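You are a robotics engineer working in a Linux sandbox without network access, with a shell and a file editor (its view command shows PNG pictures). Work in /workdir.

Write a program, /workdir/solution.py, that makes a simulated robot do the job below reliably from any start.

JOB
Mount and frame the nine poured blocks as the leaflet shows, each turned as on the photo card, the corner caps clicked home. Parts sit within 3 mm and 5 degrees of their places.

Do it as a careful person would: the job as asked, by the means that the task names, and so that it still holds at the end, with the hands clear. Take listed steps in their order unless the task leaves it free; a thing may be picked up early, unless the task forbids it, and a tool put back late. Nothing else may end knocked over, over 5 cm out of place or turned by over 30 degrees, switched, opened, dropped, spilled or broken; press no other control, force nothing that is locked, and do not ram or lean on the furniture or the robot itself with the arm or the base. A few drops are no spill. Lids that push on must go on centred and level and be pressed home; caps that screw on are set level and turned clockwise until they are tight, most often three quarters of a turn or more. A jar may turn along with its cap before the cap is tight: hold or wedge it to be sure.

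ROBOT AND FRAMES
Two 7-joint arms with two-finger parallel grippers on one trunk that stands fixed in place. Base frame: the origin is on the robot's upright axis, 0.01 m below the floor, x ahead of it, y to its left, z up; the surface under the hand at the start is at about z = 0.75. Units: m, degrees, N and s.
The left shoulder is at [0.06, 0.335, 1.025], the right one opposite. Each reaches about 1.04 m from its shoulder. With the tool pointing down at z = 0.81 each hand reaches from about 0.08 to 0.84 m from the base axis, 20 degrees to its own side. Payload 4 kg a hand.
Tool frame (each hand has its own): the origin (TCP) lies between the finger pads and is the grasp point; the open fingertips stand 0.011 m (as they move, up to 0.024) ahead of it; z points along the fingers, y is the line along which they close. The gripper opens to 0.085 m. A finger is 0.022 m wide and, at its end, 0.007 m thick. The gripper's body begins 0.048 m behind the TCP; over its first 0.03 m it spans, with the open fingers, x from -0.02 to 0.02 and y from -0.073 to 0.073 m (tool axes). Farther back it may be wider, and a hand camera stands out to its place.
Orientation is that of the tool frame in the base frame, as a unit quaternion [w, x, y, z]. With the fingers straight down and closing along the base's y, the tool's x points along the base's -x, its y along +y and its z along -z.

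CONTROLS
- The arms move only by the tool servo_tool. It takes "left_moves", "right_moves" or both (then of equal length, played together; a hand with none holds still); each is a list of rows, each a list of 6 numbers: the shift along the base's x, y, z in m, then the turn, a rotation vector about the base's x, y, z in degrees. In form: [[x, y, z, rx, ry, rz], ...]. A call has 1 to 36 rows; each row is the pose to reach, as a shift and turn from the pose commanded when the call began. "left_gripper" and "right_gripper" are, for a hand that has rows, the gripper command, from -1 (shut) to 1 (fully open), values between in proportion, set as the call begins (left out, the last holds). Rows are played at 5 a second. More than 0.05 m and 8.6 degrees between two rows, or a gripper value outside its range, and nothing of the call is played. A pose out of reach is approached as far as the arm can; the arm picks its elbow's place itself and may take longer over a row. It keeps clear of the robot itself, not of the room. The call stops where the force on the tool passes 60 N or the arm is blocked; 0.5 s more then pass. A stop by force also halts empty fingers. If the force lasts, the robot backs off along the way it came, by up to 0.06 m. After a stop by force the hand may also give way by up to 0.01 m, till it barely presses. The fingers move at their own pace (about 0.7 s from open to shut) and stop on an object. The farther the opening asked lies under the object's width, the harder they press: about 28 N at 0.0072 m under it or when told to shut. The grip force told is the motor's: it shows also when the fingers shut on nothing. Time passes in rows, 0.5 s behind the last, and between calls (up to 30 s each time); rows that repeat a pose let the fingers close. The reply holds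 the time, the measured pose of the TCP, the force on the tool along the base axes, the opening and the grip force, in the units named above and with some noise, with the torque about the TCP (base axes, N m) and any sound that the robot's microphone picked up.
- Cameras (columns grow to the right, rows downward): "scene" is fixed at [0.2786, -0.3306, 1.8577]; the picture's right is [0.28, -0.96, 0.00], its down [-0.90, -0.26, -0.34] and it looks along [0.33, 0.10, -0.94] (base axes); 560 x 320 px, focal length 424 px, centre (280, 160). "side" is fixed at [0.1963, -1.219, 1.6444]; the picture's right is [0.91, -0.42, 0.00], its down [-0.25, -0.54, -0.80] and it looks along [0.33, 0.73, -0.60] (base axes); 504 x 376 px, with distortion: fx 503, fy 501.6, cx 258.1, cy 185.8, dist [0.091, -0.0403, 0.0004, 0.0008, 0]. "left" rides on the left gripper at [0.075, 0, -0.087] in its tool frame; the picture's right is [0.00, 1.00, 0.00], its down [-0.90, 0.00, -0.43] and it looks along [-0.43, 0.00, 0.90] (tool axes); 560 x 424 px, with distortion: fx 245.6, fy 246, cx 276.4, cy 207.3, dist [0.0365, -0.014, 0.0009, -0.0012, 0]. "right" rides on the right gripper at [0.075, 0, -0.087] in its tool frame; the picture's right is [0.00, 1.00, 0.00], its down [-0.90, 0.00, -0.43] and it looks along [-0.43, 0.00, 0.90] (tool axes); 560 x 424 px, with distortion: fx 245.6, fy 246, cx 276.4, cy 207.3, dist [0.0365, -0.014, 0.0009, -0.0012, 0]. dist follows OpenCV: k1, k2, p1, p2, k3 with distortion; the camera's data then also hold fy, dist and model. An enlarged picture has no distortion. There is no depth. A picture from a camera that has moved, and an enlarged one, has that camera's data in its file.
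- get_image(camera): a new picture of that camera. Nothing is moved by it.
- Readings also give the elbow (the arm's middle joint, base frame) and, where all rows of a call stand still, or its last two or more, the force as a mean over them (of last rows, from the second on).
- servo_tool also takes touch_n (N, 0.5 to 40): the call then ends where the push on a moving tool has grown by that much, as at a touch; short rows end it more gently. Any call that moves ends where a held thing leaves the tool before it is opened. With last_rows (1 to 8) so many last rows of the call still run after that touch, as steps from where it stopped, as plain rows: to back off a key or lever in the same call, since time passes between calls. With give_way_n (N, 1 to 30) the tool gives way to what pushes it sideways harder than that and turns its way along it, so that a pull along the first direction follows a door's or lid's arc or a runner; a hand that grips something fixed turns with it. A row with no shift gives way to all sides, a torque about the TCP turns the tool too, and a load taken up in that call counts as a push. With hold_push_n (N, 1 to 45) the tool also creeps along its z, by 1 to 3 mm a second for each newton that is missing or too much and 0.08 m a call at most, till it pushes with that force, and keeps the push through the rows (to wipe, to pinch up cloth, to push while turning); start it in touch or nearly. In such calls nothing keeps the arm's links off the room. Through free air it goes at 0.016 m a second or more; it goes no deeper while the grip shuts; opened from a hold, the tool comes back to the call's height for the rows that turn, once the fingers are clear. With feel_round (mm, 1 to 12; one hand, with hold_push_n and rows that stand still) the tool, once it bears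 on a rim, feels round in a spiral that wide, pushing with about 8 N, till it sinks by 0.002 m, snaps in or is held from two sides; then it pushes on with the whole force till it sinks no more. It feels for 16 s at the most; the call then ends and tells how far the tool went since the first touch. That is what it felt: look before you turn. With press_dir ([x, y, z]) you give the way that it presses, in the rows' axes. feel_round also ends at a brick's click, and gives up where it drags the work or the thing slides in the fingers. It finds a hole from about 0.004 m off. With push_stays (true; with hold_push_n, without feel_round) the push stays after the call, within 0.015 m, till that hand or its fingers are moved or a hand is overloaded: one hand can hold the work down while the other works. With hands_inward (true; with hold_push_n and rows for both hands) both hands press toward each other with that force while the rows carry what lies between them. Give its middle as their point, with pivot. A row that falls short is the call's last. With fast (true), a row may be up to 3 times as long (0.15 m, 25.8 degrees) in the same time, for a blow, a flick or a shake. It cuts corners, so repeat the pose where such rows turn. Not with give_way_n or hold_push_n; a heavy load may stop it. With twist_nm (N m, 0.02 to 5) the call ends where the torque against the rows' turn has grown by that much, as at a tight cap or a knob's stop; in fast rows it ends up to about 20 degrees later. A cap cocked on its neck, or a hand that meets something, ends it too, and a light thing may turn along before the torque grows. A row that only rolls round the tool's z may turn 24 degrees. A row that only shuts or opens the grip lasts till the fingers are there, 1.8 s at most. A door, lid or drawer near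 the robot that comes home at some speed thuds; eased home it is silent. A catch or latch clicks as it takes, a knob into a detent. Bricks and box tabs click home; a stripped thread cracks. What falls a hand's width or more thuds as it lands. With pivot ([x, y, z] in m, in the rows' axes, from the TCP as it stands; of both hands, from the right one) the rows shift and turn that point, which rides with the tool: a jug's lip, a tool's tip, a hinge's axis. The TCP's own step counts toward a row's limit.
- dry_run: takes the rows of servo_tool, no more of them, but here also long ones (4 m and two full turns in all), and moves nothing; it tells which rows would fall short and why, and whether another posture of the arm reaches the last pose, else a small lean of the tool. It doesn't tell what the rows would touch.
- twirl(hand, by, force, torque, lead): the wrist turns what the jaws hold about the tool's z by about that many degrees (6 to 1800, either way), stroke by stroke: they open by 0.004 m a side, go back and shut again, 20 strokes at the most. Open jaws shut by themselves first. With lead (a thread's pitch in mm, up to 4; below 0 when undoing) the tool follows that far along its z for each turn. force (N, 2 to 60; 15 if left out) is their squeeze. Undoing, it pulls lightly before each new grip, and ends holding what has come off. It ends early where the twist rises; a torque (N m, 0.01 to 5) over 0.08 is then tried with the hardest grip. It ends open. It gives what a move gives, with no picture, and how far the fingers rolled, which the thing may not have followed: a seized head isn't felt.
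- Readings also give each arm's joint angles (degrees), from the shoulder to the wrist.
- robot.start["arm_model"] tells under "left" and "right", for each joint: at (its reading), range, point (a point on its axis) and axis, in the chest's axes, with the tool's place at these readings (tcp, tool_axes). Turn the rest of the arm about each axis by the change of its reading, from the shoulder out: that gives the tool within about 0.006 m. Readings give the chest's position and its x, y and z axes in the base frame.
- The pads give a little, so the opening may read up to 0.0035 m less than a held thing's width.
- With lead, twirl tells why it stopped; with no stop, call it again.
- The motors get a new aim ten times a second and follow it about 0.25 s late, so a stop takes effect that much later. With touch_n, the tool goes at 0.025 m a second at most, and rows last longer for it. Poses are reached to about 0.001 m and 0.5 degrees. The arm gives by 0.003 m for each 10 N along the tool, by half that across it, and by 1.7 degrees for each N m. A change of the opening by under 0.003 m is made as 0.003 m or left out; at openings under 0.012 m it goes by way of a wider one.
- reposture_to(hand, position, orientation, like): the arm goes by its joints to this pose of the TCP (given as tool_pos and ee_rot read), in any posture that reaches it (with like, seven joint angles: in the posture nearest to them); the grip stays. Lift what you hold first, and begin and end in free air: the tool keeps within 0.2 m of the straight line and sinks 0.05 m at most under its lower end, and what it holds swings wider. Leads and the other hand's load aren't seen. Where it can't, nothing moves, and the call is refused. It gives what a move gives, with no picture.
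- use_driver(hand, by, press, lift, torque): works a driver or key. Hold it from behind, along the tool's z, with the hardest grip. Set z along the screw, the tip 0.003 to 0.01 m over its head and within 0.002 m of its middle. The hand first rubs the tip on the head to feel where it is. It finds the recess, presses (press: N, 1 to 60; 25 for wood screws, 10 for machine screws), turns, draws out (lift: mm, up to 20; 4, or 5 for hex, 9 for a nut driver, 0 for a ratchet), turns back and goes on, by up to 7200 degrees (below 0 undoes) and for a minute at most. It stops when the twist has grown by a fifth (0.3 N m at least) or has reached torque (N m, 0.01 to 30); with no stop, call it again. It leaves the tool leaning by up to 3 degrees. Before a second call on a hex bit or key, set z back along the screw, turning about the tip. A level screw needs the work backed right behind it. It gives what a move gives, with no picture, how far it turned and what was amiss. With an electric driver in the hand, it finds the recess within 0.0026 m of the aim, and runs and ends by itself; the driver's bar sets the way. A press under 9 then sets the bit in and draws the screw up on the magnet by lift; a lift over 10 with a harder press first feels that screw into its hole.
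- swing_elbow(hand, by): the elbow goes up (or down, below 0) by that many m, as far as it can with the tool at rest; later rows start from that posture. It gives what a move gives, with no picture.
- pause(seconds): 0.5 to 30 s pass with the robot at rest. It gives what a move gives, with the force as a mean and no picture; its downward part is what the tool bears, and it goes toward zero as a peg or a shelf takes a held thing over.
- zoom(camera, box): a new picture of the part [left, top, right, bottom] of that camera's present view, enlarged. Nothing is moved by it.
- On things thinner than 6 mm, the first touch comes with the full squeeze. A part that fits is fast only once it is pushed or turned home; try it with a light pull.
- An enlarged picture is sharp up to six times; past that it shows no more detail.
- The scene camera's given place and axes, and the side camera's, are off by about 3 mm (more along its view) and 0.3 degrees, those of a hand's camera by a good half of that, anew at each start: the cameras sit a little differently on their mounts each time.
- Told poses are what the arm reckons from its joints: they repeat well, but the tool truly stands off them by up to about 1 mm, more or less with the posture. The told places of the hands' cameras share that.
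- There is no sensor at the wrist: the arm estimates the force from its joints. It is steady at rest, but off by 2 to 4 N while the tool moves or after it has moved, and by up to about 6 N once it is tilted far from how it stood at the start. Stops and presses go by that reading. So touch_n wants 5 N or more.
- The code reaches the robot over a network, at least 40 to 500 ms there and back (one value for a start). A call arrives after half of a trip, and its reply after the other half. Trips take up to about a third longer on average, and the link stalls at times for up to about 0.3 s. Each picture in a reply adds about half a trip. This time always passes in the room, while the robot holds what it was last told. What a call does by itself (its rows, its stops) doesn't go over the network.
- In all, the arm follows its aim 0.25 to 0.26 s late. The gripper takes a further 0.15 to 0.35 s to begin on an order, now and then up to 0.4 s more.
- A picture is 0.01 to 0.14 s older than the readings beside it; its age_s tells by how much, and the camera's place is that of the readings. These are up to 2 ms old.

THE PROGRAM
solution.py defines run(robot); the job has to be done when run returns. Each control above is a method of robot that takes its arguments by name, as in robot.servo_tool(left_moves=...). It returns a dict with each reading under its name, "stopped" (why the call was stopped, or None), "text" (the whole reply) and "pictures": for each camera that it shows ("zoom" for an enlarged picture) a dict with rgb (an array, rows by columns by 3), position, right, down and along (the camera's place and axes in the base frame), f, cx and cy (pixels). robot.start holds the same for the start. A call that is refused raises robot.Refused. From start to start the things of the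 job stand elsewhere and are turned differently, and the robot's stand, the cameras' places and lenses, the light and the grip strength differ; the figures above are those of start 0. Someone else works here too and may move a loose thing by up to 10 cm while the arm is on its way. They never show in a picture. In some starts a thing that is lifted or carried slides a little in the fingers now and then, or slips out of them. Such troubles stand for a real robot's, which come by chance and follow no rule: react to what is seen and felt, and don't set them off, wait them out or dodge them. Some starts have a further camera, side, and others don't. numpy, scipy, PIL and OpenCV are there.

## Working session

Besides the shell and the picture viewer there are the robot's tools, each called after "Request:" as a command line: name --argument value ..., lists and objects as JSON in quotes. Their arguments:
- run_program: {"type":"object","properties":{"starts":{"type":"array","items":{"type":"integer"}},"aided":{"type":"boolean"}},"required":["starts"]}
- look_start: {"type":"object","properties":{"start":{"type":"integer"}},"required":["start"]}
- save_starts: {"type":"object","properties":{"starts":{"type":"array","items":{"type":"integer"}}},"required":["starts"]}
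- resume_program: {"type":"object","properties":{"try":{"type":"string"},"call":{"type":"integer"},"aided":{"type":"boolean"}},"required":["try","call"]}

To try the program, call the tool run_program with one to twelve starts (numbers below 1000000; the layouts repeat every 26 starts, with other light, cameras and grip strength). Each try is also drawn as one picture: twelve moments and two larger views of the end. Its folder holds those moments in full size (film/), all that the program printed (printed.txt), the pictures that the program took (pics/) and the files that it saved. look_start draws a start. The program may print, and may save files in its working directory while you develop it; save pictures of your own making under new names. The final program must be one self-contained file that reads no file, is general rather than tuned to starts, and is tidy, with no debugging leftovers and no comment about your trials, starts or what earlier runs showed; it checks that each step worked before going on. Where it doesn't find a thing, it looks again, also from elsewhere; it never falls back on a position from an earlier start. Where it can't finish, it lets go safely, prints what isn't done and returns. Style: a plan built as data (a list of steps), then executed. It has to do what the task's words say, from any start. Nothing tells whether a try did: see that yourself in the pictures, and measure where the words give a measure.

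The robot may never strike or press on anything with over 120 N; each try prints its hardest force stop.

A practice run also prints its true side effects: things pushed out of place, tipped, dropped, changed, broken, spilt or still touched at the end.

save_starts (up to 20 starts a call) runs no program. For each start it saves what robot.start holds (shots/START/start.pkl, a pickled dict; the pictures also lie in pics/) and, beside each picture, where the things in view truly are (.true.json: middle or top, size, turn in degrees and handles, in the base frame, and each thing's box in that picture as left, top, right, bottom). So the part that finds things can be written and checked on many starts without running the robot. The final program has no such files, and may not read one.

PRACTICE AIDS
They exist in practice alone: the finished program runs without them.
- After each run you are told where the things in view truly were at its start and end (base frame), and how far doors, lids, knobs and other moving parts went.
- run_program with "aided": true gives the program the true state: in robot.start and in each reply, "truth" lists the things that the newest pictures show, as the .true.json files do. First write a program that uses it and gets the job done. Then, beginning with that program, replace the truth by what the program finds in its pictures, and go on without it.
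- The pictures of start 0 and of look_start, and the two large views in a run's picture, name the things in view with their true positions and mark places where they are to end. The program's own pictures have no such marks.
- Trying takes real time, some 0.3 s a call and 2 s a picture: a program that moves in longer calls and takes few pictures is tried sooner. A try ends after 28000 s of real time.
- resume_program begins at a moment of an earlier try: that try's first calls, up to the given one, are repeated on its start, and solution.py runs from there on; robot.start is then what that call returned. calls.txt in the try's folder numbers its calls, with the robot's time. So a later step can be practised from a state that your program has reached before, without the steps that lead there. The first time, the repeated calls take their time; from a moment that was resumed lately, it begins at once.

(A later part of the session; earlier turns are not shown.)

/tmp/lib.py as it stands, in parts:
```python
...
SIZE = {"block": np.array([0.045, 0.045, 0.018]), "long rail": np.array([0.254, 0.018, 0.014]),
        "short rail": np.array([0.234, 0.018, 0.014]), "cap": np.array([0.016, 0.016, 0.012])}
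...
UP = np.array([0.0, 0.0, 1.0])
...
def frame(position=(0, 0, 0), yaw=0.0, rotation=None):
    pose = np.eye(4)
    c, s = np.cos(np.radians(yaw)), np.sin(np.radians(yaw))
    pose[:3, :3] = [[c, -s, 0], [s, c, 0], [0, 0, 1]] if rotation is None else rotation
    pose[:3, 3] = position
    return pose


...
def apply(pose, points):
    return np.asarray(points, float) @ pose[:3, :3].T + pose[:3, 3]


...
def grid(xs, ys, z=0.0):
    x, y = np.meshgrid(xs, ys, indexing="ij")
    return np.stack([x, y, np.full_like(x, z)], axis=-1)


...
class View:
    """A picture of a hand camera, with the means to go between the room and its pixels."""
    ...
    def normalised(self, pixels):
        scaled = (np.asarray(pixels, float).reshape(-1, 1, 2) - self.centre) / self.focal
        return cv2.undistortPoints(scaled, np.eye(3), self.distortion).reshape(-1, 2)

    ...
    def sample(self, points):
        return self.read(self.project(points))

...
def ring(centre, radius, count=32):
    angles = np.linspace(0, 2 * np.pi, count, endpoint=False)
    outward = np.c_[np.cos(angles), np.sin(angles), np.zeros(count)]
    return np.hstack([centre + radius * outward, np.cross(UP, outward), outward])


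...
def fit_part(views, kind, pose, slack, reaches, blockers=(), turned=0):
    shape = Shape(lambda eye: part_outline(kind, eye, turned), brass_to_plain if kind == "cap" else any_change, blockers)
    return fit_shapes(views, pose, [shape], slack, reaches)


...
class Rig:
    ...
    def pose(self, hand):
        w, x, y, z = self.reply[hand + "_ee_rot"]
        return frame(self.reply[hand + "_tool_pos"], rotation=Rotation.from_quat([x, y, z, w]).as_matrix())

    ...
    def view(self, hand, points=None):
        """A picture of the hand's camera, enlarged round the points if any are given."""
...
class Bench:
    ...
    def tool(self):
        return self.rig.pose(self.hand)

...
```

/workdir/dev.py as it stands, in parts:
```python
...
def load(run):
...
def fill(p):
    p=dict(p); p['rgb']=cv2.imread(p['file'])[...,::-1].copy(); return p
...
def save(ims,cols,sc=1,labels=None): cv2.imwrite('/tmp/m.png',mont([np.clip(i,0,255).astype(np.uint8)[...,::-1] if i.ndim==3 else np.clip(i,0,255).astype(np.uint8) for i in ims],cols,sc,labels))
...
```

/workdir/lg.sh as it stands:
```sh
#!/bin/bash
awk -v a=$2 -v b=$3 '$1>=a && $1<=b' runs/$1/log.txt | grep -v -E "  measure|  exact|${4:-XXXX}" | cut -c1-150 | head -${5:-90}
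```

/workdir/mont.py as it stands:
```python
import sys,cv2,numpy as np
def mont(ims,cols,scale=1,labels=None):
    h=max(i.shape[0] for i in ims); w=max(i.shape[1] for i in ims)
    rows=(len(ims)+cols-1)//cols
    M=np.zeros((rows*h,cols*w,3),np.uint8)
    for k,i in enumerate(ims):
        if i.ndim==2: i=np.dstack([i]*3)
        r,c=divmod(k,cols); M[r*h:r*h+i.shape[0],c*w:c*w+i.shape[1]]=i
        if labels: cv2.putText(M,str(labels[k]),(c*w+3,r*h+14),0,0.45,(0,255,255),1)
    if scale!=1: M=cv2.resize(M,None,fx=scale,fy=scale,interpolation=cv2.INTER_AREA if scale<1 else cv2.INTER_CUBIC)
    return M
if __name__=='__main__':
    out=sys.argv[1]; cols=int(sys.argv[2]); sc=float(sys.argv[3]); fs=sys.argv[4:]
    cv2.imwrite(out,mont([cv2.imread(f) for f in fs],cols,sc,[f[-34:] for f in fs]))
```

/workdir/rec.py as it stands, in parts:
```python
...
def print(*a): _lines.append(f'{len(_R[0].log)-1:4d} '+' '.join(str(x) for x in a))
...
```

```bash
cd /workdir && cat src/p1_base.py | sed -n 1,330p
```

```text
"""Mounts nine poured blocks on their backing board and frames them.

The job is a list of steps (make_plan) that Job carries out. Everything is found with
the two hand cameras, which are first calibrated on the board. Poses are 4 x 4 matrices
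in the base frame; a part's origin is the middle of its underside. The board's x points
to its hanger, and a block's x to the top of its tile on the photo card.
"""
import contextlib
import itertools
from collections.abc import Callable, Sequence
from dataclasses import dataclass, field

import cv2
import numpy as np
from scipy import ndimage
from scipy.optimize import least_squares, linear_sum_assignment
from scipy.spatial.transform import Rotation

# The kit (m).
BOARD = np.array([0.254, 0.234, 0.015])
POCKET, POCKET_DEPTH, PITCH = 0.0462, 0.003, 0.062
PIN_X, PIN_Y, PIN_RADIUS, PIN_TOP = 0.118, 0.108, 0.003, 0.036
LAP, HOLE_RADIUS, CAP_RIM = 0.018, 0.0037, 0.010
PHOTO, TILE, TILE_PITCH = 0.248, 0.0714, 0.0814
SIZE = {"block": np.array([0.045, 0.045, 0.018]), "long rail": np.array([0.254, 0.018, 0.014]),
        "short rail": np.array([0.234, 0.018, 0.014]), "cap": np.array([0.016, 0.016, 0.012])}
COUNT = {"block": 1, "long rail": 2, "short rail": 2, "cap": 4}    # of parts that are alike
ROUNDING = {"block": 0.001, "long rail": 0.0005, "short rail": 0.0005}
ATTITUDES = {"cap": [(0, 0)] + [(1, yaw) for yaw in range(0, 360, 20)],     # quarter turns over, yaw
             **dict.fromkeys(("long rail", "short rail"), [(0, 0), (1, 0), (1, 180), (2, 0)])}
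POCKETS = [np.array([(1 - row) * PITCH, (1 - column) * PITCH, BOARD[2] - POCKET_DEPTH])
           for row in range(3) for column in range(3)]
PINS = [np.array([x, y, 0.0]) for x in (PIN_X, -PIN_X) for y in (PIN_Y, -PIN_Y)]

# The robot (m).
HANDS = ("right", "left")
SIDE = {"right": -1, "left": 1}
SHOULDER = {hand: np.array([0.06, 0.335 * SIDE[hand], 1.025]) for hand in HANDS}
UPPER_ARM, FOREARM, WRIST_TO_TCP, REACH, FULL_OPENING = 0.421, 0.314, 0.3095, 0.72, 0.085
LEAST_BEND, MOST_BEND = 17.0, 113.0     # degrees; a straighter wrist may flip over
NOMINAL_TABLE = 0.742
UP = np.array([0.0, 0.0, 1.0])
SIDEWAYS = np.array([[1.0, 0, 0], [0, 1, 0], [-1, 0, 0], [0, -1, 0]])
QUARTERS = (0, 90, 180, 270)
CORNERS = np.array(list(itertools.product((-1, 1), repeat=3)), float)


class Trouble(Exception):
    """Something did not work out; the step it belongs to may be tried again."""


# ---------------------------------------------------------------- geometry

def frame(position=(0, 0, 0), yaw=0.0, rotation=None):
    pose = np.eye(4)
    c, s = np.cos(np.radians(yaw)), np.sin(np.radians(yaw))
    pose[:3, :3] = [[c, -s, 0], [s, c, 0], [0, 0, 1]] if rotation is None else rotation
    pose[:3, 3] = position
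    return pose


def inverse(pose):
    return frame(-pose[:3, :3].T @ pose[:3, 3], rotation=pose[:3, :3].T)


def apply(pose, points):
    return np.asarray(points, float) @ pose[:3, :3].T + pose[:3, 3]


def shifted(pose, shift):
    return frame(shift) @ pose


def at_height(pose, z):
    return shifted(pose, UP * (z - pose[2, 3]))


def from_twist(twist):
    return frame(twist[:3], rotation=cv2.Rodrigues(np.array(twist[3:6], float))[0])


def to_twist(pose):
    return np.r_[pose[:3, 3], Rotation.from_matrix(pose[:3, :3]).as_rotvec()]


def wrap(angle, period=360.0):
    return (angle + period / 2) % period - period / 2


def heading(vector):
    return np.degrees(np.arctan2(vector[..., 1], vector[..., 0]))


def yaw_of(pose):
    """Where the x axis of an upright part, or of a tool with its fingers down, points."""
    return wrap(heading(pose[..., :3, 1]) - 90 * np.sign(pose[..., 2, 2]))


def tilt_of(pose):
    return np.degrees(np.arccos(np.clip(pose[2, 2], -1, 1)))


def unit(vectors):
    return vectors / (np.linalg.norm(vectors, axis=-1, keepdims=True) + 1e-12)


def apart(pose, other):
    return np.linalg.norm(pose[:2, 3] - other[:2, 3])


def grid(xs, ys, z=0.0):
    x, y = np.meshgrid(xs, ys, indexing="ij")
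    return np.stack([x, y, np.full_like(x, z)], axis=-1)


def tool_pose(position, yaw, lean=0.0, roll=0.0):
    """Fingers down, the camera on the side that yaw points to, the fingertips swung that way by lean."""
    turn = Rotation.from_euler("ZYX", [yaw, -lean, 180 + roll], degrees=True)
    return frame(position, rotation=turn.as_matrix())


def bearing(hand, position):
    return heading(np.asarray(position) - SHOULDER[hand])


def tool_numbers(hand, pose):
    """Position, yaw, lean and roll; yaw is unwrapped about the middle of the wrist's range."""
    yaw, pitch, roll = Rotation.from_matrix(pose[:3, :3]).as_euler("ZYX", degrees=True)
    middle = bearing(hand, wrist_of(pose))
    return np.r_[pose[:3, 3], middle + wrap(yaw - middle), -pitch, wrap(roll - 180)]


def wrist_of(pose):
    return pose[..., :3, 3] - WRIST_TO_TCP * pose[..., :3, 2]


def stretch(hand, pose):
    return np.linalg.norm(wrist_of(pose) - SHOULDER[hand], axis=-1)


def wrist_angles(hand, pose):
    """With the elbow up: how far the tool is bent down from the forearm (zero if too far), and the last joint's angle."""
    arm = wrist_of(pose) - SHOULDER[hand]
    length, outward = np.linalg.norm(arm, axis=-1, keepdims=True), unit(arm * [1, 1, 0])
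    rise = np.arcsin(arm[..., 2:] / length) - np.arccos(
        np.clip((FOREARM ** 2 + length ** 2 - UPPER_ARM ** 2) / (2 * FOREARM * length), -1, 1))
    forearm, below = np.cos(rise) * outward + np.sin(rise) * UP, np.sin(rise) * outward - np.cos(rise) * UP
    bend = np.degrees(np.arcsin(np.clip((pose[..., :3, 2] * below).sum(-1), -1, 1)))
    forearm = (forearm[..., None] * pose[..., :3, :3]).sum(-2)
    return np.where(forearm[..., 2] > np.cos(np.radians(MOST_BEND)), bend, 0.0), heading(forearm)


def reachable(hand, pose, spare=0.0):
    wrist = wrist_of(pose)
    bend, twist = wrist_angles(hand, pose)
    return ((stretch(hand, pose) < REACH - spare) & (wrist[..., 0] > 0.2)
            & (np.linalg.norm((wrist - SHOULDER[hand])[..., :2], axis=-1) > 0.27)
            & (bend > LEAST_BEND + 200 * spare) & (abs(twist) < 152 - 500 * spare)
            & (abs(wrap(yaw_of(pose) - bearing(hand, wrist))) < 170))


def fingertip(opening):
    """How far the fingertips stand ahead of the TCP."""
    return np.sqrt(0.0565 ** 2 - (opening / 2 - 0.0065) ** 2) - 0.0325


def gripper_hulls(opening):
    """The gripper as convex pieces, each given by its corners in the tool frame."""
    def piece(*sections):
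        return np.array([[sign * x, y, z] for x, inner, outer, z in sections
                         for sign in (-1, 1) for y in (inner, outer)])
    y, z = opening / 2, fingertip(opening)
    half = [piece((0.011, y, y + 0.007, z), (0.011, y, y + 0.0145, z - 0.038)),
            piece((0.0135, y, y + 0.021, z - 0.037), (0.0145, y + 0.004, y + 0.026, z - 0.068)),
            piece((0.0135, y + 0.015, y + 0.03, z - 0.046), (0.0145, 0.03, 0.068, -0.09)),
            piece((0.0195, y + 0.001, y + 0.02, z - 0.046), (0.0195, 0.004, 0.022, -0.087))]
    return half + [hull * [1, -1, 1] for hull in half] + [
        piece((0.02, -0.022, 0.022, -0.055), (0.031, -0.04, 0.04, -0.085))]


CAMERA_MOUNT = frame([0.075, 0, -0.087], rotation=np.array([[0, -0.9028, -0.43], [1, 0, 0], [0, -0.43, 0.9028]]))


# ---------------------------------------------------------------- pictures

class View:
    """A picture of a hand camera, with the means to go between the room and its pixels."""

    def __init__(self, picture, tool, opening, correction):
        self.rgb = np.ascontiguousarray(picture["rgb"])
        self.colours = self.rgb.astype(np.float32)
        self.focal = np.array([picture["f"], picture.get("fy", picture["f"])], float)
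        self.centre = np.array([picture["cx"], picture["cy"]], float) - 0.5
        self.distortion = np.array(picture.get("dist", np.zeros(5)), float)
        u, _, vt = np.linalg.svd(np.array([picture["right"], picture["down"], picture["along"]], float).T)
        self.told = frame(picture["position"], rotation=u @ vt)
        self.tool, self.opening = tool, opening
        self.correct(correction)

    def correct(self, correction):
        """Takes on a correction of the camera's mount and masks the gripper."""
        self.pose = self.told @ correction
        self.eye = self.pose[:3, 3]
        self.free = np.ones(self.rgb.shape[:2], np.uint8)
        for hull in gripper_hulls(self.opening):
            corners = (hull[:, None] + 0.0012 * CORNERS).reshape(-1, 3)
            pixels = self.project(apply(self.tool, corners))
            cv2.fillConvexPoly(self.free, cv2.convexHull(np.clip(pixels, -2e4, 2e4).astype(np.int32)), 0)

    def project(self, points):
        local = (points - self.eye) @ self.pose[:3, :3]
        depth = np.maximum(local[..., 2], 1e-3)
        x, y = local[..., 0] / depth, local[..., 1] / depth
        if self.distortion.any():
            k1, k2, p1, p2, k3 = self.distortion
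            r2 = np.minimum(x * x + y * y, 2.5)
            gain = 1 + r2 * (k1 + r2 * (k2 + r2 * k3)) + 2 * np.clip(p1 * y + p2 * x, -0.01, 0.01)
            x, y = x * gain + p2 * r2, y * gain + p1 * r2
        return np.stack([x, y], axis=-1) * self.focal + self.centre

    def normalised(self, pixels):
        scaled = (np.asarray(pixels, float).reshape(-1, 1, 2) - self.centre) / self.focal
        return cv2.undistortPoints(scaled, np.eye(3), self.distortion).reshape(-1, 2)

    def read(self, pixels):
        """Colours at a 2-D array of pixels, and which of them show the room."""
        pixels = np.clip(pixels, -10, 1e4).astype(np.float32)
        colours = cv2.remap(self.colours, pixels, None, cv2.INTER_LINEAR, borderMode=cv2.BORDER_REPLICATE)
        return colours, cv2.remap(self.free, pixels, None, cv2.INTER_NEAREST) > 0

    def sample(self, points):
        return self.read(self.project(points))

    def shows(self, points):
        pixels = np.clip(self.project(np.reshape(points, (-1, 1, 3))), -10, 1e4).astype(np.float32)
        return cv2.remap(self.free, pixels, None, cv2.INTER_NEAREST).ravel() > 0


def hidden(eye, points, boxes):
    """Which points lie, as seen from eye, behind one of the boxes (pose, half sizes)."""
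    result = np.zeros(len(points), bool)
    for pose, half in boxes:
        back = inverse(pose)
        start = apply(back, points)
        way = apply(back, eye) - start + 1e-12
        first, second = (-half - start) / way, (half - start) / way
        enter, leave = np.minimum(first, second).max(1), np.maximum(first, second).min(1)
        result |= (enter < leave) & (leave > 0) & (enter < 1)
    return result


# ---------------------------------------------------------------- fitting outlines
# An outline is an array of rows: a point, the edge's direction there, and the way out of the
# thing across that edge. A slack tells how far a pose may be off along and about its own axes
# (m, degrees).

FIXED = [1e-5] * 3 + [1e-3] * 3
STILL = [0.0015, 0.0015, 0.0004, 0.2, 0.2, 1]
LYING = [0.008, 0.008, 0.0006, 0.2, 0.2, 10]
TUMBLED = [0.008, 0.008, 0.012, 12, 12, 10]


def edge(start, end, outward, spacing=0.004, margin=0.002):
    start, end = np.asarray(start, float), np.asarray(end, float)
    length = np.linalg.norm(end - start)
    along = (end - start) / length
    steps = np.linspace(margin, length - margin, max(2, int(length / spacing)))
    return np.hstack([start + steps[:, None] * along, np.tile(np.r_[along, outward], (len(steps), 1))])


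def ring(centre, radius, count=32):
    angles = np.linspace(0, 2 * np.pi, count, endpoint=False)
    outward = np.c_[np.cos(angles), np.sin(angles), np.zeros(count)]
    return np.hstack([centre + radius * outward, np.cross(UP, outward), outward])


def flanks(centre, radius, low, high, eye, spacing):
    """The two upright sides of a cylinder as seen from eye."""
    across = unit(np.cross(UP, eye - centre))
    return np.vstack([edge(centre + radius * side + UP * low, centre + radius * side + UP * high,
                           side, spacing, 0.001) for side in (across, -across)])


def placed(pose, outline):
    return (outline.reshape(-1, 3) @ pose[:3, :3].T).reshape(-1, 9) + np.r_[pose[:3, 3], np.zeros(6)]


def turned_inside_out(outline):
    return outline * np.r_[np.ones(6), -np.ones(3)]


def slope(profiles):
    return ndimage.gaussian_filter1d(profiles, 2.0, axis=1, order=1, mode="nearest")


def dark_to_light(colours):
    red = colours @ np.float32([0.6, 0.4, 0.0])
    return slope(red) / (red.mean(1, keepdims=True) + 20)


def any_change(colours):
    tints = colours / (colours.sum(2, keepdims=True) + 40)
    return (np.linalg.norm(slope(colours), axis=2) / (2.3 * colours.mean((1, 2))[:, None] + 40)
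            + 2.3 * np.linalg.norm(slope(tints), axis=2))


@dataclass
class Shape:
    outline: Callable           # gives the outline as seen from an eye
    contrast: Callable          # rates colour profiles across it
    blockers: Sequence = ()     # boxes that may hide it


@dataclass
class Fit:
    pose: np.ndarray
    share: float = 0.0
    count: int = 0
    information: np.ndarray = field(default_factory=lambda: np.zeros((6, 6)))

    def good(self, share=0.6, count=20):
        return self.share >= share and self.count >= count


def seek_edges(view, pose, shape, reach):
    """Looks across each visible outline point for the edge in the picture."""
    outline = shape.outline(apply(inverse(pose), view.eye))
    points = apply(pose, outline[:, :3])
    visible = view.shows(points) & ~hidden(view.eye, points, shape.blockers)
    if not visible.any():
```

```bash
cd /workdir && cat > mkcaps.py <<'E'
from dev import *
out=pickle.load(open('/tmp/caps.pkl','rb')) if os.path.exists('/tmp/caps.pkl') else []
done={o[0] for o in out}
for f in sorted(glob.glob('runs/*/log.txt')):
    run=os.path.dirname(f)
    if run in done: continue
    L=[l.split() for l in open(f) if ' hole ' in l and '!!' not in l]
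    if not L: continue
    log=load(run); st=None; want={int(l[0]):l for l in L}
    for i,(n,a,o) in enumerate(log):
        if isinstance(o,str): continue
        if 'left_tool_pos' in o: st=o
        if i in want and n=='zoom':
            h=a['camera']; w,x,y,z=st[h+'_ee_rot']
            try: v=View(fill(list(o['pictures'].values())[0]),frame(st[h+'_tool_pos'],rotation=Rotation.from_quat([x,y,z,w]).as_matrix()),st[h+'_width'],np.eye(4))
            except Exception as e: continue
            d=v.pose[:3,:3]@np.r_[v.normalised([[280,212]])[0],1]
            z=v.tool[2,3]-0.045-0.02
            p=v.eye+d*(z-v.eye[2])/d[2]
            fit=fit_part([v],'cap',frame(p-UP*0.006),[.004,.004,.008,.2,.2,1],(0.004,0.002,0.001))
            if fit.share<0.6: continue
            v.colours=None
            out.append((run,i,v,fit.pose,want[i][2:]))
pickle.dump(out,open('/tmp/caps.pkl','wb')); print(len(out))
E
time python3 mkcaps.py
```

```text
203
real	0m8.683s
user	0m7.576s
sys	0m0.371s
```

```bash
cd /workdir && cat > t24.py <<'E'
from dev import *
D=pickle.load(open('/tmp/caps.pkl','rb'))
ims=[]
for k,(run,i,v,pose,l) in enumerate(D):
    v.colours=v.rgb.astype(np.float32)
    s=np.linspace(-.01,.01,100)
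    ims.append(v.sample(apply(pose,grid(s,s,0.012)))[0])
save(ims,17,1,[str(k) for k in range(len(D))])
E
python3 t24.py
```

```text
(no output)
```

View /tmp/m.png

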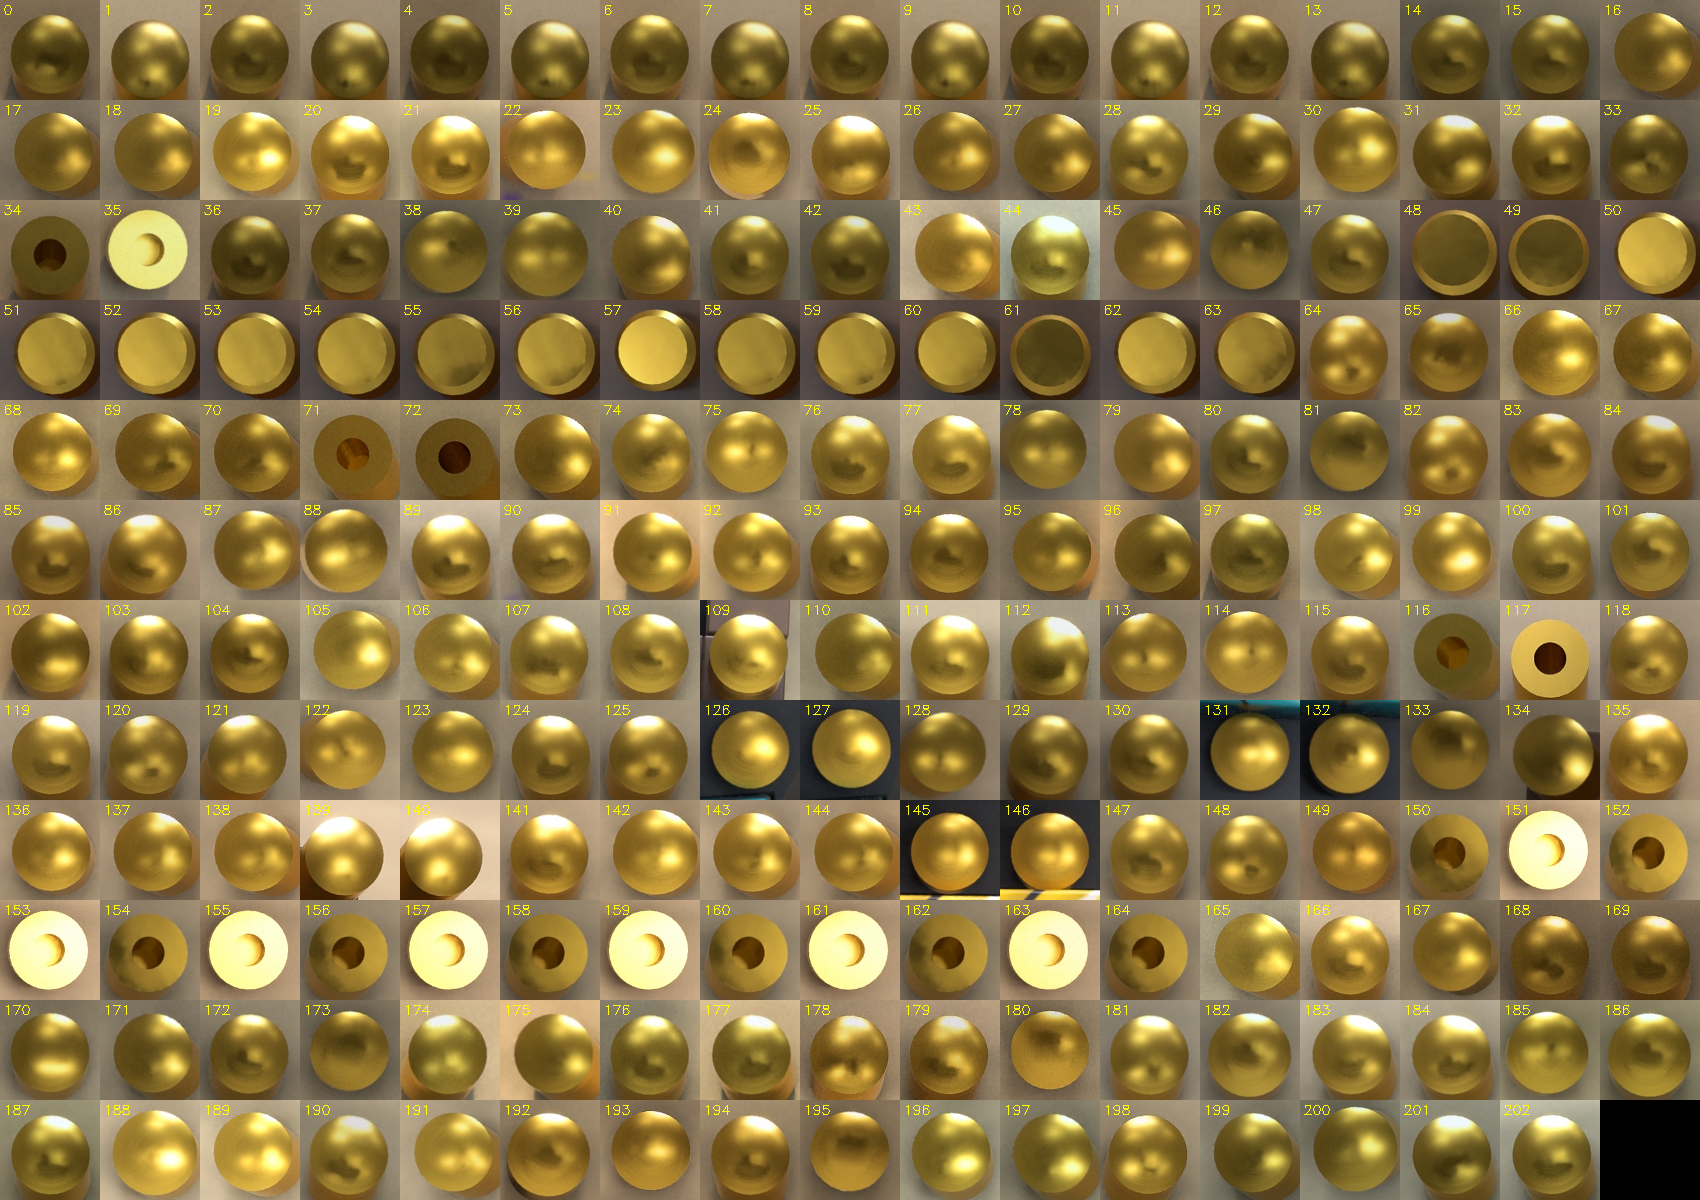

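```bash
cd /workdir && cat > t24.py <<'E'
from dev import *
D=pickle.load(open('/tmp/caps.pkl','rb'))
pos={34,35,71,72,116,117,*range(150,165)}
def score(view,pose):
    centres=grid(*[np.linspace(-0.0012,0.0012,13)]*2,SIZE["cap"][2]).reshape(-1,1,3)
    logs=[np.log(view.sample(apply(pose,centres+ring(0,0.0033+step,32)[:,:3]))[0]+8) for step in (-0.0009,-0.0003,0.0003,0.0009)]
    inside,rim,outside=np.linalg.norm(np.diff(logs,axis=0),axis=-1)
    return [np.percentile(rim-outside*2,q,axis=1).max() for q in (50,65)]+[np.percentile(rim/(outside+0.03),q,axis=1).max() for q in (50,65)]
S=[]
for k,(run,i,v,pose,l) in enumerate(D):
    v.colours=v.rgb.astype(np.float32)
    S.append(score(v,pose))
S=np.array(S); m=np.array([k in pos for k in range(len(S))])
print(S[m]); print(np.sort(S[~m],axis=0)[-5:])
E
python3 t24.py
```

```text
[[ 1.848  1.896 17.993 21.487]
 [ 0.988  1.504 19.04  28.98 ]
 [ 1.369  1.53  15.97  19.418]
 [ 1.09   1.725  7.106 10.635]
 [ 1.281  1.446 18.037 20.817]
 [ 0.203  0.785  4.749  9.047]
 [ 1.787  2.001 18.533 24.307]
 [ 0.868  1.593 21.777 34.011]
 [ 2.245  2.414 25.316 35.278]
 [ 0.827  1.552 22.997 39.087]
 [ 2.155  2.263 22.333 30.935]
 [ 0.898  1.456 23.1   38.346]
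 [ 2.114  2.233 21.899 28.74 ]
 [ 1.022  1.614 27.028 39.912]
 [ 2.125  2.294 23.341 27.267]
 [ 0.932  1.399 24.941 37.798]
 [ 2.245  2.332 23.177 30.049]
 [ 0.98   1.618 28.354 39.033]
 [ 2.143  2.249 24.492 33.751]
 [ 0.892  1.497 21.395 34.416]
 [ 2.129  2.221 19.25  28.93 ]]
[[0.028 0.083 1.662 2.308]
 [0.033 0.084 1.677 2.308]
 [0.034 0.087 1.694 2.327]
 [0.05  0.092 1.832 2.412]
 [0.067 0.094 2.056 2.528]]
```

```bash
cd /workdir && cat ed.py && grep -n "60 N\|stopped" runs/027_start211/log.txt | grep -v align | head; ./lg.sh 027_start213 335 385 XXXX 90
```

```text
def sub(f,a,b,n=1):
    f='/workdir/src/'+f if not f.startswith('/') else f
    s=open(f).read(); assert s.count(a)>=1,(f,a); assert n==0 or s.count(a)==1,('ambiguous',f,a); open(f,'w').write(s.replace(a,b))
def swap(f,start,end,new):
    f='/workdir/src/'+f
    s=open(f).read(); assert s.count(start)==1,(f,start,s.count(start)); i=s.index(start); j=s.index(end,i+1) if end else len(s); open(f,'w').write(s[:i]+new+s[j:])
247: 474    !! {'heard': 'snap', 'stops so far': '1, the hardest at 60 N', 'stopped': 'stopped in row 3 (left hand): the force on the tool passed its limit at 60 N (the readings are from after the stop); the commanded pose is now the measured one'}
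249: 475    !! {'stops so far': '1, the hardest at 60 N'}
250: 476    !! {'stops so far': '1, the hardest at 60 N'}
 338    board True 0.9 178 [-0.1 -1.4 -0.  -0.   0.   0.7]
 340    held 0.86 132 [ 1.5 -0.2  0.4  0.  -0.4  0.5]
 342       align [ 0.23 -0.24] 0.32 None
 344    held 0.83 128 [ 0.1  0.3 -0.1 -0.2  3.  -1.1]
 347    held 0.85 131 [ 0.1  0.1 -0.1  0.4 -1.4 -0.5]
 352    board True 0.9 178 [ 0.2 -0.1  0.1 -0.   0.  -0.6]
 354    held 0.84 130 [ 0.3  0.1  1.4 -0.5 -9.8  0.8]
 356       align [0.5  0.44] 0.6 None
 358    held 0.84 129 [-0.6 -0.2 -0.6 -0.1  7.2 -0.5]
 361    held 0.86 131 [ 0.2  0.  -0.4 -0.2  1.   0.3]
 366    board True 0.89 174 [-0.2 -0.1  0.1 -0.   0.   0.9]
 368    held 0.84 129 [ 0.2 -0.2  0.4  0.1 -3.4  0.5]
 370       align [-0.14 -0.04] 0.17 None
 372    held 0.86 131 [-0.1  0.2 -0.4 -0.2  3.7 -1. ]
 375    held 0.85 129 [-0.1 -0.2 -0.3  0.2 -1.7 -1.2]
 376 bottom rail: it doesn't go in
 380    held 0.88 134 [ 0.5  0.2  0.1  0.2 -0.1  1.4]
 384 bottom rail 732.2
 384   route 0.5 left [ 0.585  0.175  0.761  0.216 10.     0.   ] 0.034 seat
```

```bash
cd /workdir && cat src/p3_rig.py src/p4_plan.py
```

```text
# ---------------------------------------------------------------- the arms

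class Rig:
    """The robot's controls in terms of absolute poses."""

    def __init__(self, robot):
        self.robot = robot
        self.reply = robot.start
        self.aim = {hand: self.pose(hand) for hand in HANDS}    # the commanded poses, which rows start from
        self.snaps = 0      # how many have been heard
        self.correction = {hand: np.eye(4) for hand in HANDS}
        self.lens = {hand: robot.start["pictures"].get(hand) or robot.get_image(camera=hand)["pictures"][hand]
                     for hand in HANDS}

    def pose(self, hand):
        w, x, y, z = self.reply[hand + "_ee_rot"]
        return frame(self.reply[hand + "_tool_pos"], rotation=Rotation.from_quat([x, y, z, w]).as_matrix())

    def opening(self, hand):
        return float(np.clip(self.reply[hand + "_width"], 0, FULL_OPENING))

    def force(self, hand):
        return np.array(self.reply[hand + "_wrist_force"], float)

    def wound_up(self, hand):
        """Whether the arm has drifted far from its working posture."""
        angles = self.reply[hand + "_joint angles"]
        return abs(angles[2]) > 60 or abs(angles[4]) > 100 or angles[5] < 0 or max(map(abs, angles)) > 170

    def play(self, hand, poses, opening=None, **options):
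        """Plays one row for each pose; tells why they were stopped, if they were."""
        start = self.aim[hand]
        if opening is not None:
            options[hand + "_gripper"] = float(np.clip(2 * opening / FULL_OPENING - 1, -1, 1))
        options[hand + "_moves"] = [np.r_[(pose - start)[:3, 3], np.degrees(to_twist(pose @ inverse(start))[3:])].tolist()
                                    for pose in poses]
        self.reply = self.robot.servo_tool(**options)
        self.snaps += any(sound in str(self.reply.get("heard")) for sound in ("snap", "click"))
        stopped = self.reply["stopped"] or next((name for name in self.reply if "out of reach" in name), None)
        self.aim[hand] = poses[-1]
        if stopped:
            here = self.pose(hand)
            line = between(hand, [start, *poses], 0.0002) if "touch_n" in options else [here]
            self.aim[hand] = min(line, key=lambda pose: np.linalg.norm((pose - here)[:3, 3]))
        return stopped

    def rest(self, hand, rows=3, opening=None, **options):
        return self.play(hand, [self.aim[hand]] * rows, opening, **options)

    def move(self, hand, *poses, opening=None, step=0.04, rest=0, **options):
        """Goes through the poses; tells why it was stopped, if it was."""
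        path = between(hand, [self.aim[hand], *poses], step)
        path += path[-1:] * rest
        for first in range(0, len(path), 36):
            stopped = self.play(hand, path[first:first + 36], opening, **options)
            if stopped:
                return stopped
        return None

    def glide(self, hand, *poses, **options):
        """A move that comes to rest in free air, where the arm's wandering about its aim can be averaged."""
        stopped = self.move(hand, *poses, rest=3, **options)
        error = to_twist(inverse(self.aim[hand]) @ self.pose(hand))
        usual = np.linalg.norm(error[:3]) < 0.002 and np.linalg.norm(error[3:]) < 0.02
        self.aim[hand] = self.aim[hand] @ from_twist(error * (0.25 if usual else 1.0))
        return stopped

    def lift(self, hand, by, step=0.008):
        return self.glide(hand, shifted(self.aim[hand], UP * by), step=step)

    def lower(self, hand, by, force, step=0.001):
        return self.move(hand, shifted(self.aim[hand], -UP * by), step=step, rest=1, touch_n=force)

    def unfold(self, hand):
        """Brings the arm into its working posture: elbow up, the wrist in the middle of its range."""
        for x, y, z in ((0.46, 0.38, 1.05), (0.46, 0.3, 1.1), (0.4, 0.45, 1.12), (0.52, 0.25, 1.05)):
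            position = [x, y * SIDE[hand], z]
            try:
                self.reply = self.robot.reposture_to(hand=hand, position=position, orientation=[0, 1, 0, 0],
                                                     like=[0, 15, 0, 90, 0, 75, 0])
                self.aim[hand] = self.pose(hand)
                if not self.reply["stopped"]:
                    return
            except self.robot.Refused:
                shift = np.array(position) - self.aim[hand][:3, 3]
                self.play(hand, [shifted(self.aim[hand], shift * part) for part in np.linspace(0.05, 1, 20)])
        raise Trouble(f"the {hand} arm can't take its working posture")

    def outlook(self, hand):
        """What the hand's camera has in view, without taking a picture."""
        camera = self.pose(hand) @ CAMERA_MOUNT
        picture = dict(self.lens[hand], position=camera[:3, 3], right=camera[:3, 0], down=camera[:3, 1], along=camera[:3, 2])
        return View(picture, self.pose(hand), self.opening(hand), self.correction[hand])

    def view(self, hand, points=None):
        """A picture of the hand's camera, enlarged round the points if any are given."""
        size, part = np.array(self.lens[hand]["rgb"].shape[1::-1], float), 1.0
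        if points is not None:
            pixels = np.clip(self.outlook(hand).project(points), 0, size)
            part = max(((np.ptp(pixels, axis=0) + 12) / size).max(), 0.2)
        if part > 0.85:
            picture = self.robot.get_image(camera=hand)["pictures"][hand]
        else:
            half = part * size / 2
            middle = np.clip((pixels.min(0) + pixels.max(0)) / 2, half, size - half)
            box = [int(round(value)) for value in np.r_[middle - half, middle + half]]
            picture = self.robot.zoom(camera=hand, box=box)["pictures"]["zoom"]
        return View(picture, self.pose(hand), self.opening(hand), self.correction[hand])


def camera_pose(hand, point, yaw, lean, distance, ahead=12.0):
    """A tool pose whose camera sees point clear of the fingers, leaning less or drawn in if need be."""
    for lean in np.arange(lean, -26, -3):
        turn = tool_pose([0, 0, 0], yaw, lean)
        camera = turn @ CAMERA_MOUNT
        sight = camera[:3, :3] @ [0, -np.sin(np.radians(ahead)), np.cos(np.radians(ahead))]
        pose = shifted(turn, point - distance * sight - camera[:3, 3])
        if wrist_angles(hand, pose)[0] > LEAST_BEND + 3 and np.linalg.norm((wrist_of(pose) - SHOULDER[hand])[:2]) > 0.27:
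            break
    return within_reach(hand, pose)


def within_reach(hand, pose):
    """The pose, moved toward or away from the shoulder till the arm can take it."""
    outward = unit((wrist_of(pose) - SHOULDER[hand]) * [1, 1, 0])
    shifts = np.array(sorted(np.arange(-100, 101) * 0.003, key=abs))
    poses = np.tile(pose, (len(shifts), 1, 1))
    poses[:, :3, 3] += shifts[:, None] * outward
    fine = ((stretch(hand, poses) < REACH) & (wrist_angles(hand, poses)[0] > LEAST_BEND)
            & ((wrist_of(poses) - SHOULDER[hand]) @ outward > 0.27))
    return poses[fine.argmax()]


def between(hand, poses, step, turn=8.0):
    """Evenly spaced poses through the given ones, never turning the wrist across the end of its range."""
    numbers, path = [tool_numbers(hand, pose) for pose in poses], []
    for here, there in zip(numbers, numbers[1:]):
        count = int(max(np.linalg.norm((there - here)[:3]) / step, abs((there - here)[3:]).sum() / turn)) + 1
        path += [tool_pose(row[:3], *row[3:]) for row in np.linspace(here, there, count + 1)[1:]]
    return path


# ---------------------------------------------------------------- room to move

@dataclass(eq=False)
class Part:
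    kind: str
    pose: np.ndarray
    tile: int = None
    quality: float = 0.0        # how well it was seen; zero if it has gone astray
    flat: bool = True           # whether it lies flat on the table
    turned: int = 0             # by how many quarter turns it is overturned
    seat: np.ndarray = None     # its pose on the board, once it is mounted
    fast: bool = False          # whether it has clicked home

    @property
    def width(self):
        return SIZE[self.kind][2 if "rail" in self.kind and self.turned == 1 else 1]

    def corners(self, margin=0.0, pose=None):
        half = SIZE[self.kind] / 2
        own = apply(attitude(self.kind, self.turned), CORNERS * (half + margin) + UP * half)
        return apply(self.pose if pose is None else pose, own)

    def covers(self, points, margin):
        """Whether any of the points lies within the part's outline, seen from above."""
        return (abs(apply(inverse(self.pose), points)[..., :2]) < SIZE[self.kind][:2] / 2 + margin).all(-1).any()

    def boxes(self, margin=0.0):
        return [(self.pose @ attitude(self.kind, self.turned) @ pose, half + margin) for pose, half in solids(self.kind)]


def underside(size, margin=0.0, spacing=0.005):
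    xs, ys = (np.linspace(-half, half, int(2 * half / spacing) + 2) for half in size[:2] / 2 + margin)
    return grid(xs, ys).reshape(-1, 3)


def hand_points(opening):
    """Points all over the outside of the gripper, its camera and the wrist, in the tool frame."""
    def slab(xs, ys, zs):
        return np.array(list(itertools.product(xs, ys, zs)))
    y, z = opening / 2, fingertip(opening)
    half = [slab(np.linspace(-0.011, 0.011, 5), (y, y + 0.007 + 0.22 * back), [z - back])
            for back in (0, 0.005, 0.01, 0.016, 0.024, 0.034)]
    half += [slab((-0.0135, 0, 0.0135), (y, y + 0.012, y + 0.025), [z - 0.04]),
             slab((-0.02, 0.02), (y, y + 0.018, y + 0.035), [z - 0.05]),
             slab((-0.02, 0.02), (0.03, 0.073), (-0.065, -0.1)),
             slab((-0.045, 0.045), (0, 0.04), (-0.08, -0.14, -0.22)),
             slab((0.06, 0.1), (0, 0.025), (-0.08, -0.12))]
    return np.vstack(half + [points * [1, -1, 1] for points in half])


class Terrain:
    """Heights above the table, on a grid."""

    CELL, ORIGIN, SHAPE = 0.001, np.array([0.1, -0.95]), (1150, 1900)

    def __init__(self, heights):
        self.heights = heights

    @classmethod
    def from_views(cls, views, table, loose, back):
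        """What is neither bare table nor in a loose outline; beyond the pose back it rises like a leaning card."""
        coarse = 4
        points = grid(*(cls.ORIGIN[k] + np.arange(coarse / 2, cls.SHAPE[k], coarse) * cls.CELL for k in (0, 1)), table)
        bare = np.zeros(points.shape[:2], np.uint8)
        for view in views:
            colours, seen = view.sample(points)
            bare |= ndimage.binary_opening(seen & looks_bare(*np.moveaxis(tones(colours) - table_tone(view), -1, 0)))
        for corners in loose:
            cv2.fillConvexPoly(bare, cv2.convexHull(cls.cells(corners)[:, ::-1] // coarse), 1)
        labels, _ = ndimage.label(bare)
        taken = ndimage.binary_opening(labels != np.bincount(labels[labels > 0]).argmax(), np.ones((6, 6)))
        labels, _ = ndimage.label(taken & (apply(inverse(back), points)[..., 0] > 0))
        standing = np.isin(labels, labels[-1][labels[-1] > 0])
        depth = np.zeros(bare.shape, np.float32)
        for row in range(1, len(depth)):
            depth[row] = (depth[row - 1] + coarse * cls.CELL) * standing[row]
        heights = np.maximum(0.03 * taken, ndimage.maximum_filter(np.minimum(2 * depth + 0.02 * standing, 0.32), 5))
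        return cls(cv2.resize(np.float32(heights), cls.SHAPE[::-1], interpolation=cv2.INTER_NEAREST))

    @classmethod
    def cells(cls, points):
        return np.clip(np.round((points[..., :2] - cls.ORIGIN) / cls.CELL), 0, np.array(cls.SHAPE) - 1).astype(np.int32)

    def with_boxes(self, boxes, table):
        heights = np.zeros_like(self.heights)
        for corners in sorted((apply(pose, CORNERS * half) for pose, half in boxes), key=lambda c: c[:, 2].max()):
            cv2.fillConvexPoly(heights, cv2.convexHull(self.cells(corners)[:, ::-1]), corners[:, 2].max() - table)
        return Terrain(np.maximum(heights, self.heights))

    def widened(self, margin):
        width = 2 * round(margin / self.CELL) + 1
        shape = cv2.MORPH_ELLIPSE if width < 20 else cv2.MORPH_RECT
        return Terrain(cv2.dilate(self.heights, cv2.getStructuringElement(shape, (width, width))))

    def under(self, points):
        cells = self.cells(points)
        return self.heights[cells[..., 0], cells[..., 1]]

    def clearance(self, poses, points, table):
        """For each pose, the least height of its points over whatever stands on the table."""
        world = points @ np.swapaxes(poses[..., :3, :3], -1, -2) + poses[..., None, :3, 3]
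        below = self.under(world)
        return np.where(below > 0, world[..., 2] - table - below, 1.0).min(-1)


# ---------------------------------------------------------------- grasps

LEANS = range(-20, 50, 5)
TURNS = {"block": 90, "long rail": 180, "short rail": 180, "cap": 15}
FINGER_GAP = {"block": 0.0055, "long rail": 0.0025, "short rail": 0.0025, "cap": 0.002}
FLANK = {"block": (0.0225, 0.018), "long rail": (0.109, 0.014), "short rail": (0.099, 0.014),
         "cap": (0.0006, CAP_RIM)}      # half the length and the height of what the pads can grip


def finger_pose(point, yaw, lean, opening):
    """The tool pose that puts the middle of the fingertips' lowest edge at point."""
    turn = tool_pose([0, 0, 0], yaw, lean)
    return shifted(turn, point - apply(turn, [-0.011 if lean >= 0 else 0.011, 0, fingertip(opening)]))


def drawn_back(pose):
    """A tool pose, moved back so that the fingers don't hide what is below it."""
    ahead = frame(yaw=yaw_of(pose))[:3, 0]
    return shifted(pose, -ahead * (0.03 + 0.05 * pose[:3, 2] @ ahead))


def poking_poses(point):
    """Tool poses, turned and leaning every way, that set the shut fingertips on point."""
    return np.array([finger_pose(point, yaw, lean, 0.0) @ frame([-0.001 if lean else -0.011, 0, 0])
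                     for yaw in range(0, 360, 15) for lean in range(0, 55, 5)])


def pad_points(width):
    return grid(np.linspace(-0.011, 0.011, 23), fingertip(width) - np.linspace(0, 0.03, 31))[..., [0, 2, 1]].reshape(-1, 3)


def grasp_pose(kind, lean, centred=False):
    """The tool's pose in the part's frame; a rail is taken so far forward that the camera sees the hole at its end."""
    length, width, height = SIZE[kind]
    pose = finger_pose(UP * FINGER_GAP[kind], 0, lean, width)
    pad = apply(pose, pad_points(width))
    along = -pad[pad[:, 2] < FLANK[kind][1], 0].mean()
    if "rail" in kind and not centred:
        camera = pose @ CAMERA_MOUNT
        limit = camera[:3, :3] @ [0, -0.75, 1]
        along = max(along, length / 2 - camera[0, 3] + (camera[2, 3] - height) * limit[0] / limit[2] - 0.004)
    return shifted(pose, [along, 0, 0])


GRASPS = {kind: np.array([frame(yaw=turn) @ grasp_pose(kind, lean) for turn in range(0, 360, step) for lean in LEANS])
          for kind, step in TURNS.items()}


def makeshift_grasps(kind):
    """The usual grasps, then those that are off a part's middle or higher up on it, and how poor each one is."""
    (half, height), grasps, costs = FLANK[kind], list(GRASPS[kind]), [0.0] * len(GRASPS[kind])
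    span, turns = max(half, 0.008), [frame(yaw=turn) for turn in range(0, 360, TURNS[kind])]
    for pose in (grasp_pose(kind, lean, True) for lean in LEANS):
        for along, up in itertools.product(np.linspace(-span, span, 9 + 2 * int(span / 0.006)), (0, 0.0025, 0.005)):
            x, _, z = apply(shifted(pose, [along, 0, up]), pad_points(SIZE[kind][1])).T
            depth = height - z[abs(x) < half].min(initial=height)
            if depth > 0.0025:
                grasps += [turn @ shifted(pose, [along, 0, up]) for turn in turns]
                costs += [1 + 3 * (along / max(span, 0.02)) ** 2 + (0.01 / depth) ** 2] * len(turns)
    return np.array(grasps), np.array(costs)


def strain(hand, poses, spare=0.002):
    """How awkward tool poses are for an arm; infinite where they are out of its reach."""
    lean = np.degrees(np.arccos(np.clip(-poses[..., 2, 2], -1, 1)))
    bend, twist = wrist_angles(hand, poses)
    cost = ((lean / 35) ** 2 + (twist / 135) ** 4 + (np.maximum(stretch(hand, poses) - 0.67, 0) / 0.05) ** 2
            + (np.maximum(30 - bend, 0) / 15) ** 2)
    return np.where(reachable(hand, poses, spare), cost, np.inf)


def strains(kind, poses, spare=0.002):
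    """The strain of each grasp on a part at each of the poses: (poses, hands, grasps)."""
    tools = np.asarray(poses)[:, None] @ GRASPS[kind]
    return np.stack([strain(hand, tools, spare) for hand in HANDS], axis=1)


def seatings(kind, seat):
    """The poses on the board that count as this seat."""
    return [seat @ frame(yaw=turn) for turn in range(0, 360, 360 if kind == "block" else TURNS[kind])]


@dataclass
class Transfer:
    hand: str
    grasp: np.ndarray
    opening: float
    seat: np.ndarray = None     # where it goes on the board, or else
    stop: np.ndarray = None     # where it is set down to be taken anew
```

```bash
cd /workdir && ./lg.sh 027_start211 462 476 XXXX 30; grep -h -B1 -A1 "snap" runs/027_*/log.txt | grep press | awk '{print $NF}' | tr -d ']' | paste - - | tr '\n' ';'; echo; ./lg.sh 027_start213 384 420 XXXX 30; python3 - <<'E'
from dev import *
log=load('runs/027_start213')
for i in list(range(341,350))+list(range(355,363)):
    n,a,o=log[i]
    if n=='servo_tool':
        h='left' if 'left_moves' in a else 'right'
        print(i,h,np.array(a[h+'_moves'][-1]).round(4),o[h+'_tool_pos'],o[h+'_wrist_force'],str(o['stopped'])[:90])
E
```

```text
 463    cap top 1.9 [-45.  10.   0.]
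 464       press [ 0.2 -0.3  1.8] [-0.2  0.5  4.4]
 465       press [ 0.3 -0.3  1.8] [ 0.  -0.1  7.3]
 466       press [ 0.3 -0.2  1.7] [ 0.2  0.1 10.2]
 467       press [ 0.4 -0.3  1.7] [ 0.2  0.5 13.1]
 468       press [ 0.3 -0.4  1.7] [ 0.   0.9 16.2]
 469       press [ 0.3 -0.5  1.6] [-1.   2.6 19.7]
 470       press [ 0.3 -0.5  1.5] [-0.4  2.4 22.7]
 471       press [ 0.3 -0.8  0.9] [-0.3  2.1 24.7]
 472       press [ 0.3 -0.8  0.8] [-1.3  3.3 28.2]
 473       press [ 0.3 -0.8  0.8] [-1.2  4.1 31.5]
 474    !! {'heard': 'snap', 'stops so far': '1, the hardest at 60 N', 'stopped': 'stopped in row 3 (left hand): the force on the tool passed its limi
 474       press [ 0.2 -0.   0.7] [0.5 1.3 2. ]
 475    !! {'stops so far': '1, the hardest at 60 N'}
 476    !! {'stops so far': '1, the hardest at 60 N'}
 476 The picture is mounted and framed.
19.1	21.7;24.9	28.3;23.2	26.1;14.4	;17.7	20.4;27.1	31.8;18.1	21.5;15.7	16.8;18.5	22.4;19.5	22.9;26.1	29.7;17.2	19.9;27.1	29.8;26.5	30.2;31.5	;13.6	18.5;19.6	24.4;23.8	27.4;17.7	20.1;23.9	27.2;24.8	29.1;23.8	;16.4	18.9;19.8	22.1;23.3	25.8;12.8	17.3;18.5	;20.5	22.6;12.8	15.3;21.1	25.1;10.9	13.5;23.8	26.2;14.8	16.4;	16.5;23.2	;24.7	28.7;	;24.3	27.4;16.3	18.6;23.3	26.4;23.7	26.8;28.5	31.4;22.9	25.7;25.8	29.1;26.7	29.3;	;23.9	;
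 384 bottom rail 732.2
 384   route 0.5 left [ 0.585  0.175  0.761  0.216 10.     0.   ] 0.034 seat
 387    confirm 0 0.93 92 [-2.1  0.6  0.3 -0.  -1.3 -5.5]
 390    grip 0.018 18.1 [-0.2  0.1 -0.3  0.2  1.6 -4.3]
 394    board True 0.86 288 [ 0.4  0.9  0.3  0.   0.  -0.5]
 396    held 0.93 79 [ 0.1 -0.1  0.1  0.   0.1  1.8]
 398       align [0.46 0.14] 0.81 None
 400    held 0.98 83 [ 0.5  0.2  0.1  0.  -0.5 -1. ]
 403    held 0.95 81 [-0.4  0.1  0.  -0.   0.9  0.5]
 405    down 0.0 -0.3 [-0.4 -1.   1. ]
 410    sits 0.96 77 [-0.5  0.6 -0.   0.1  0.3 -0.9]
 410 top left cap 764.6
 410   route 0.0 left [ 0.508  0.246  0.759 -6.672 -0.     0.001] 0.032 seat
 412       hole 0.556 1.072
 412    confirm 0 0.96 54 [ 0.   0.1  0.  -0.2  0.1 -0.4]
 415    grip 0.0156 17.9 [ 0.4 -0.4 -0.2  1.9 -4.   2.7]
 419    board True 0.66 259 [ 0.2 -1.3  0.3  0.  -0.   6.1]
 420    held 1.0 27 [ 0.2 -0.3  0.2 -0.1  0.1  0.4]
341 left [-0.026  0.002 -0.001  0.01  -0.018 -0.005] [0.6887, 0.0272, 0.8139] [0.8, -0.8, -1.0] None
342 left [ 0.     0.    -0.019  0.     0.     0.   ] [0.6891, 0.0272, 0.7939] [-0.2, -0.2, -1.2] None
345 left [ 0.     0.    -0.009 -0.    -0.    -0.   ] [0.6894, 0.0271, 0.7905] [0.1, 0.4, 1.0] stopped in row 10 (left hand): the force on the tool changed by as much as was asked; the 
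348 left [-0.     0.     0.012  0.026 -0.018 -0.011] [0.6888, 0.0274, 0.8021] [0.2, 0.0, -3.0] None
349 left [ 0.     0.     0.007  0.    -0.     0.   ] [0.6889, 0.0278, 0.8092] [0.2, -0.6, -1.5] None
355 left [-0.026  0.002 -0.002 -0.511  0.038 -0.07 ] [0.6891, 0.0268, 0.8122] [0.6, -0.3, -1.6] None
356 left [ 0.     0.    -0.019  0.     0.     0.   ] [0.6896, 0.0274, 0.7929] [-0.7, -0.4, -0.2] None
359 left [ 0.     0.    -0.009 -0.    -0.    -0.   ] [0.6896, 0.028, 0.7897] [-0.5, -0.2, -0.2] stopped in row 10 (left hand): the force on the tool changed by as much as was asked; the 
362 left [-0.    -0.     0.011 -0.071  0.013 -0.012] [0.6894, 0.0268, 0.8013] [-0.2, -1.1, -2.8] None
```

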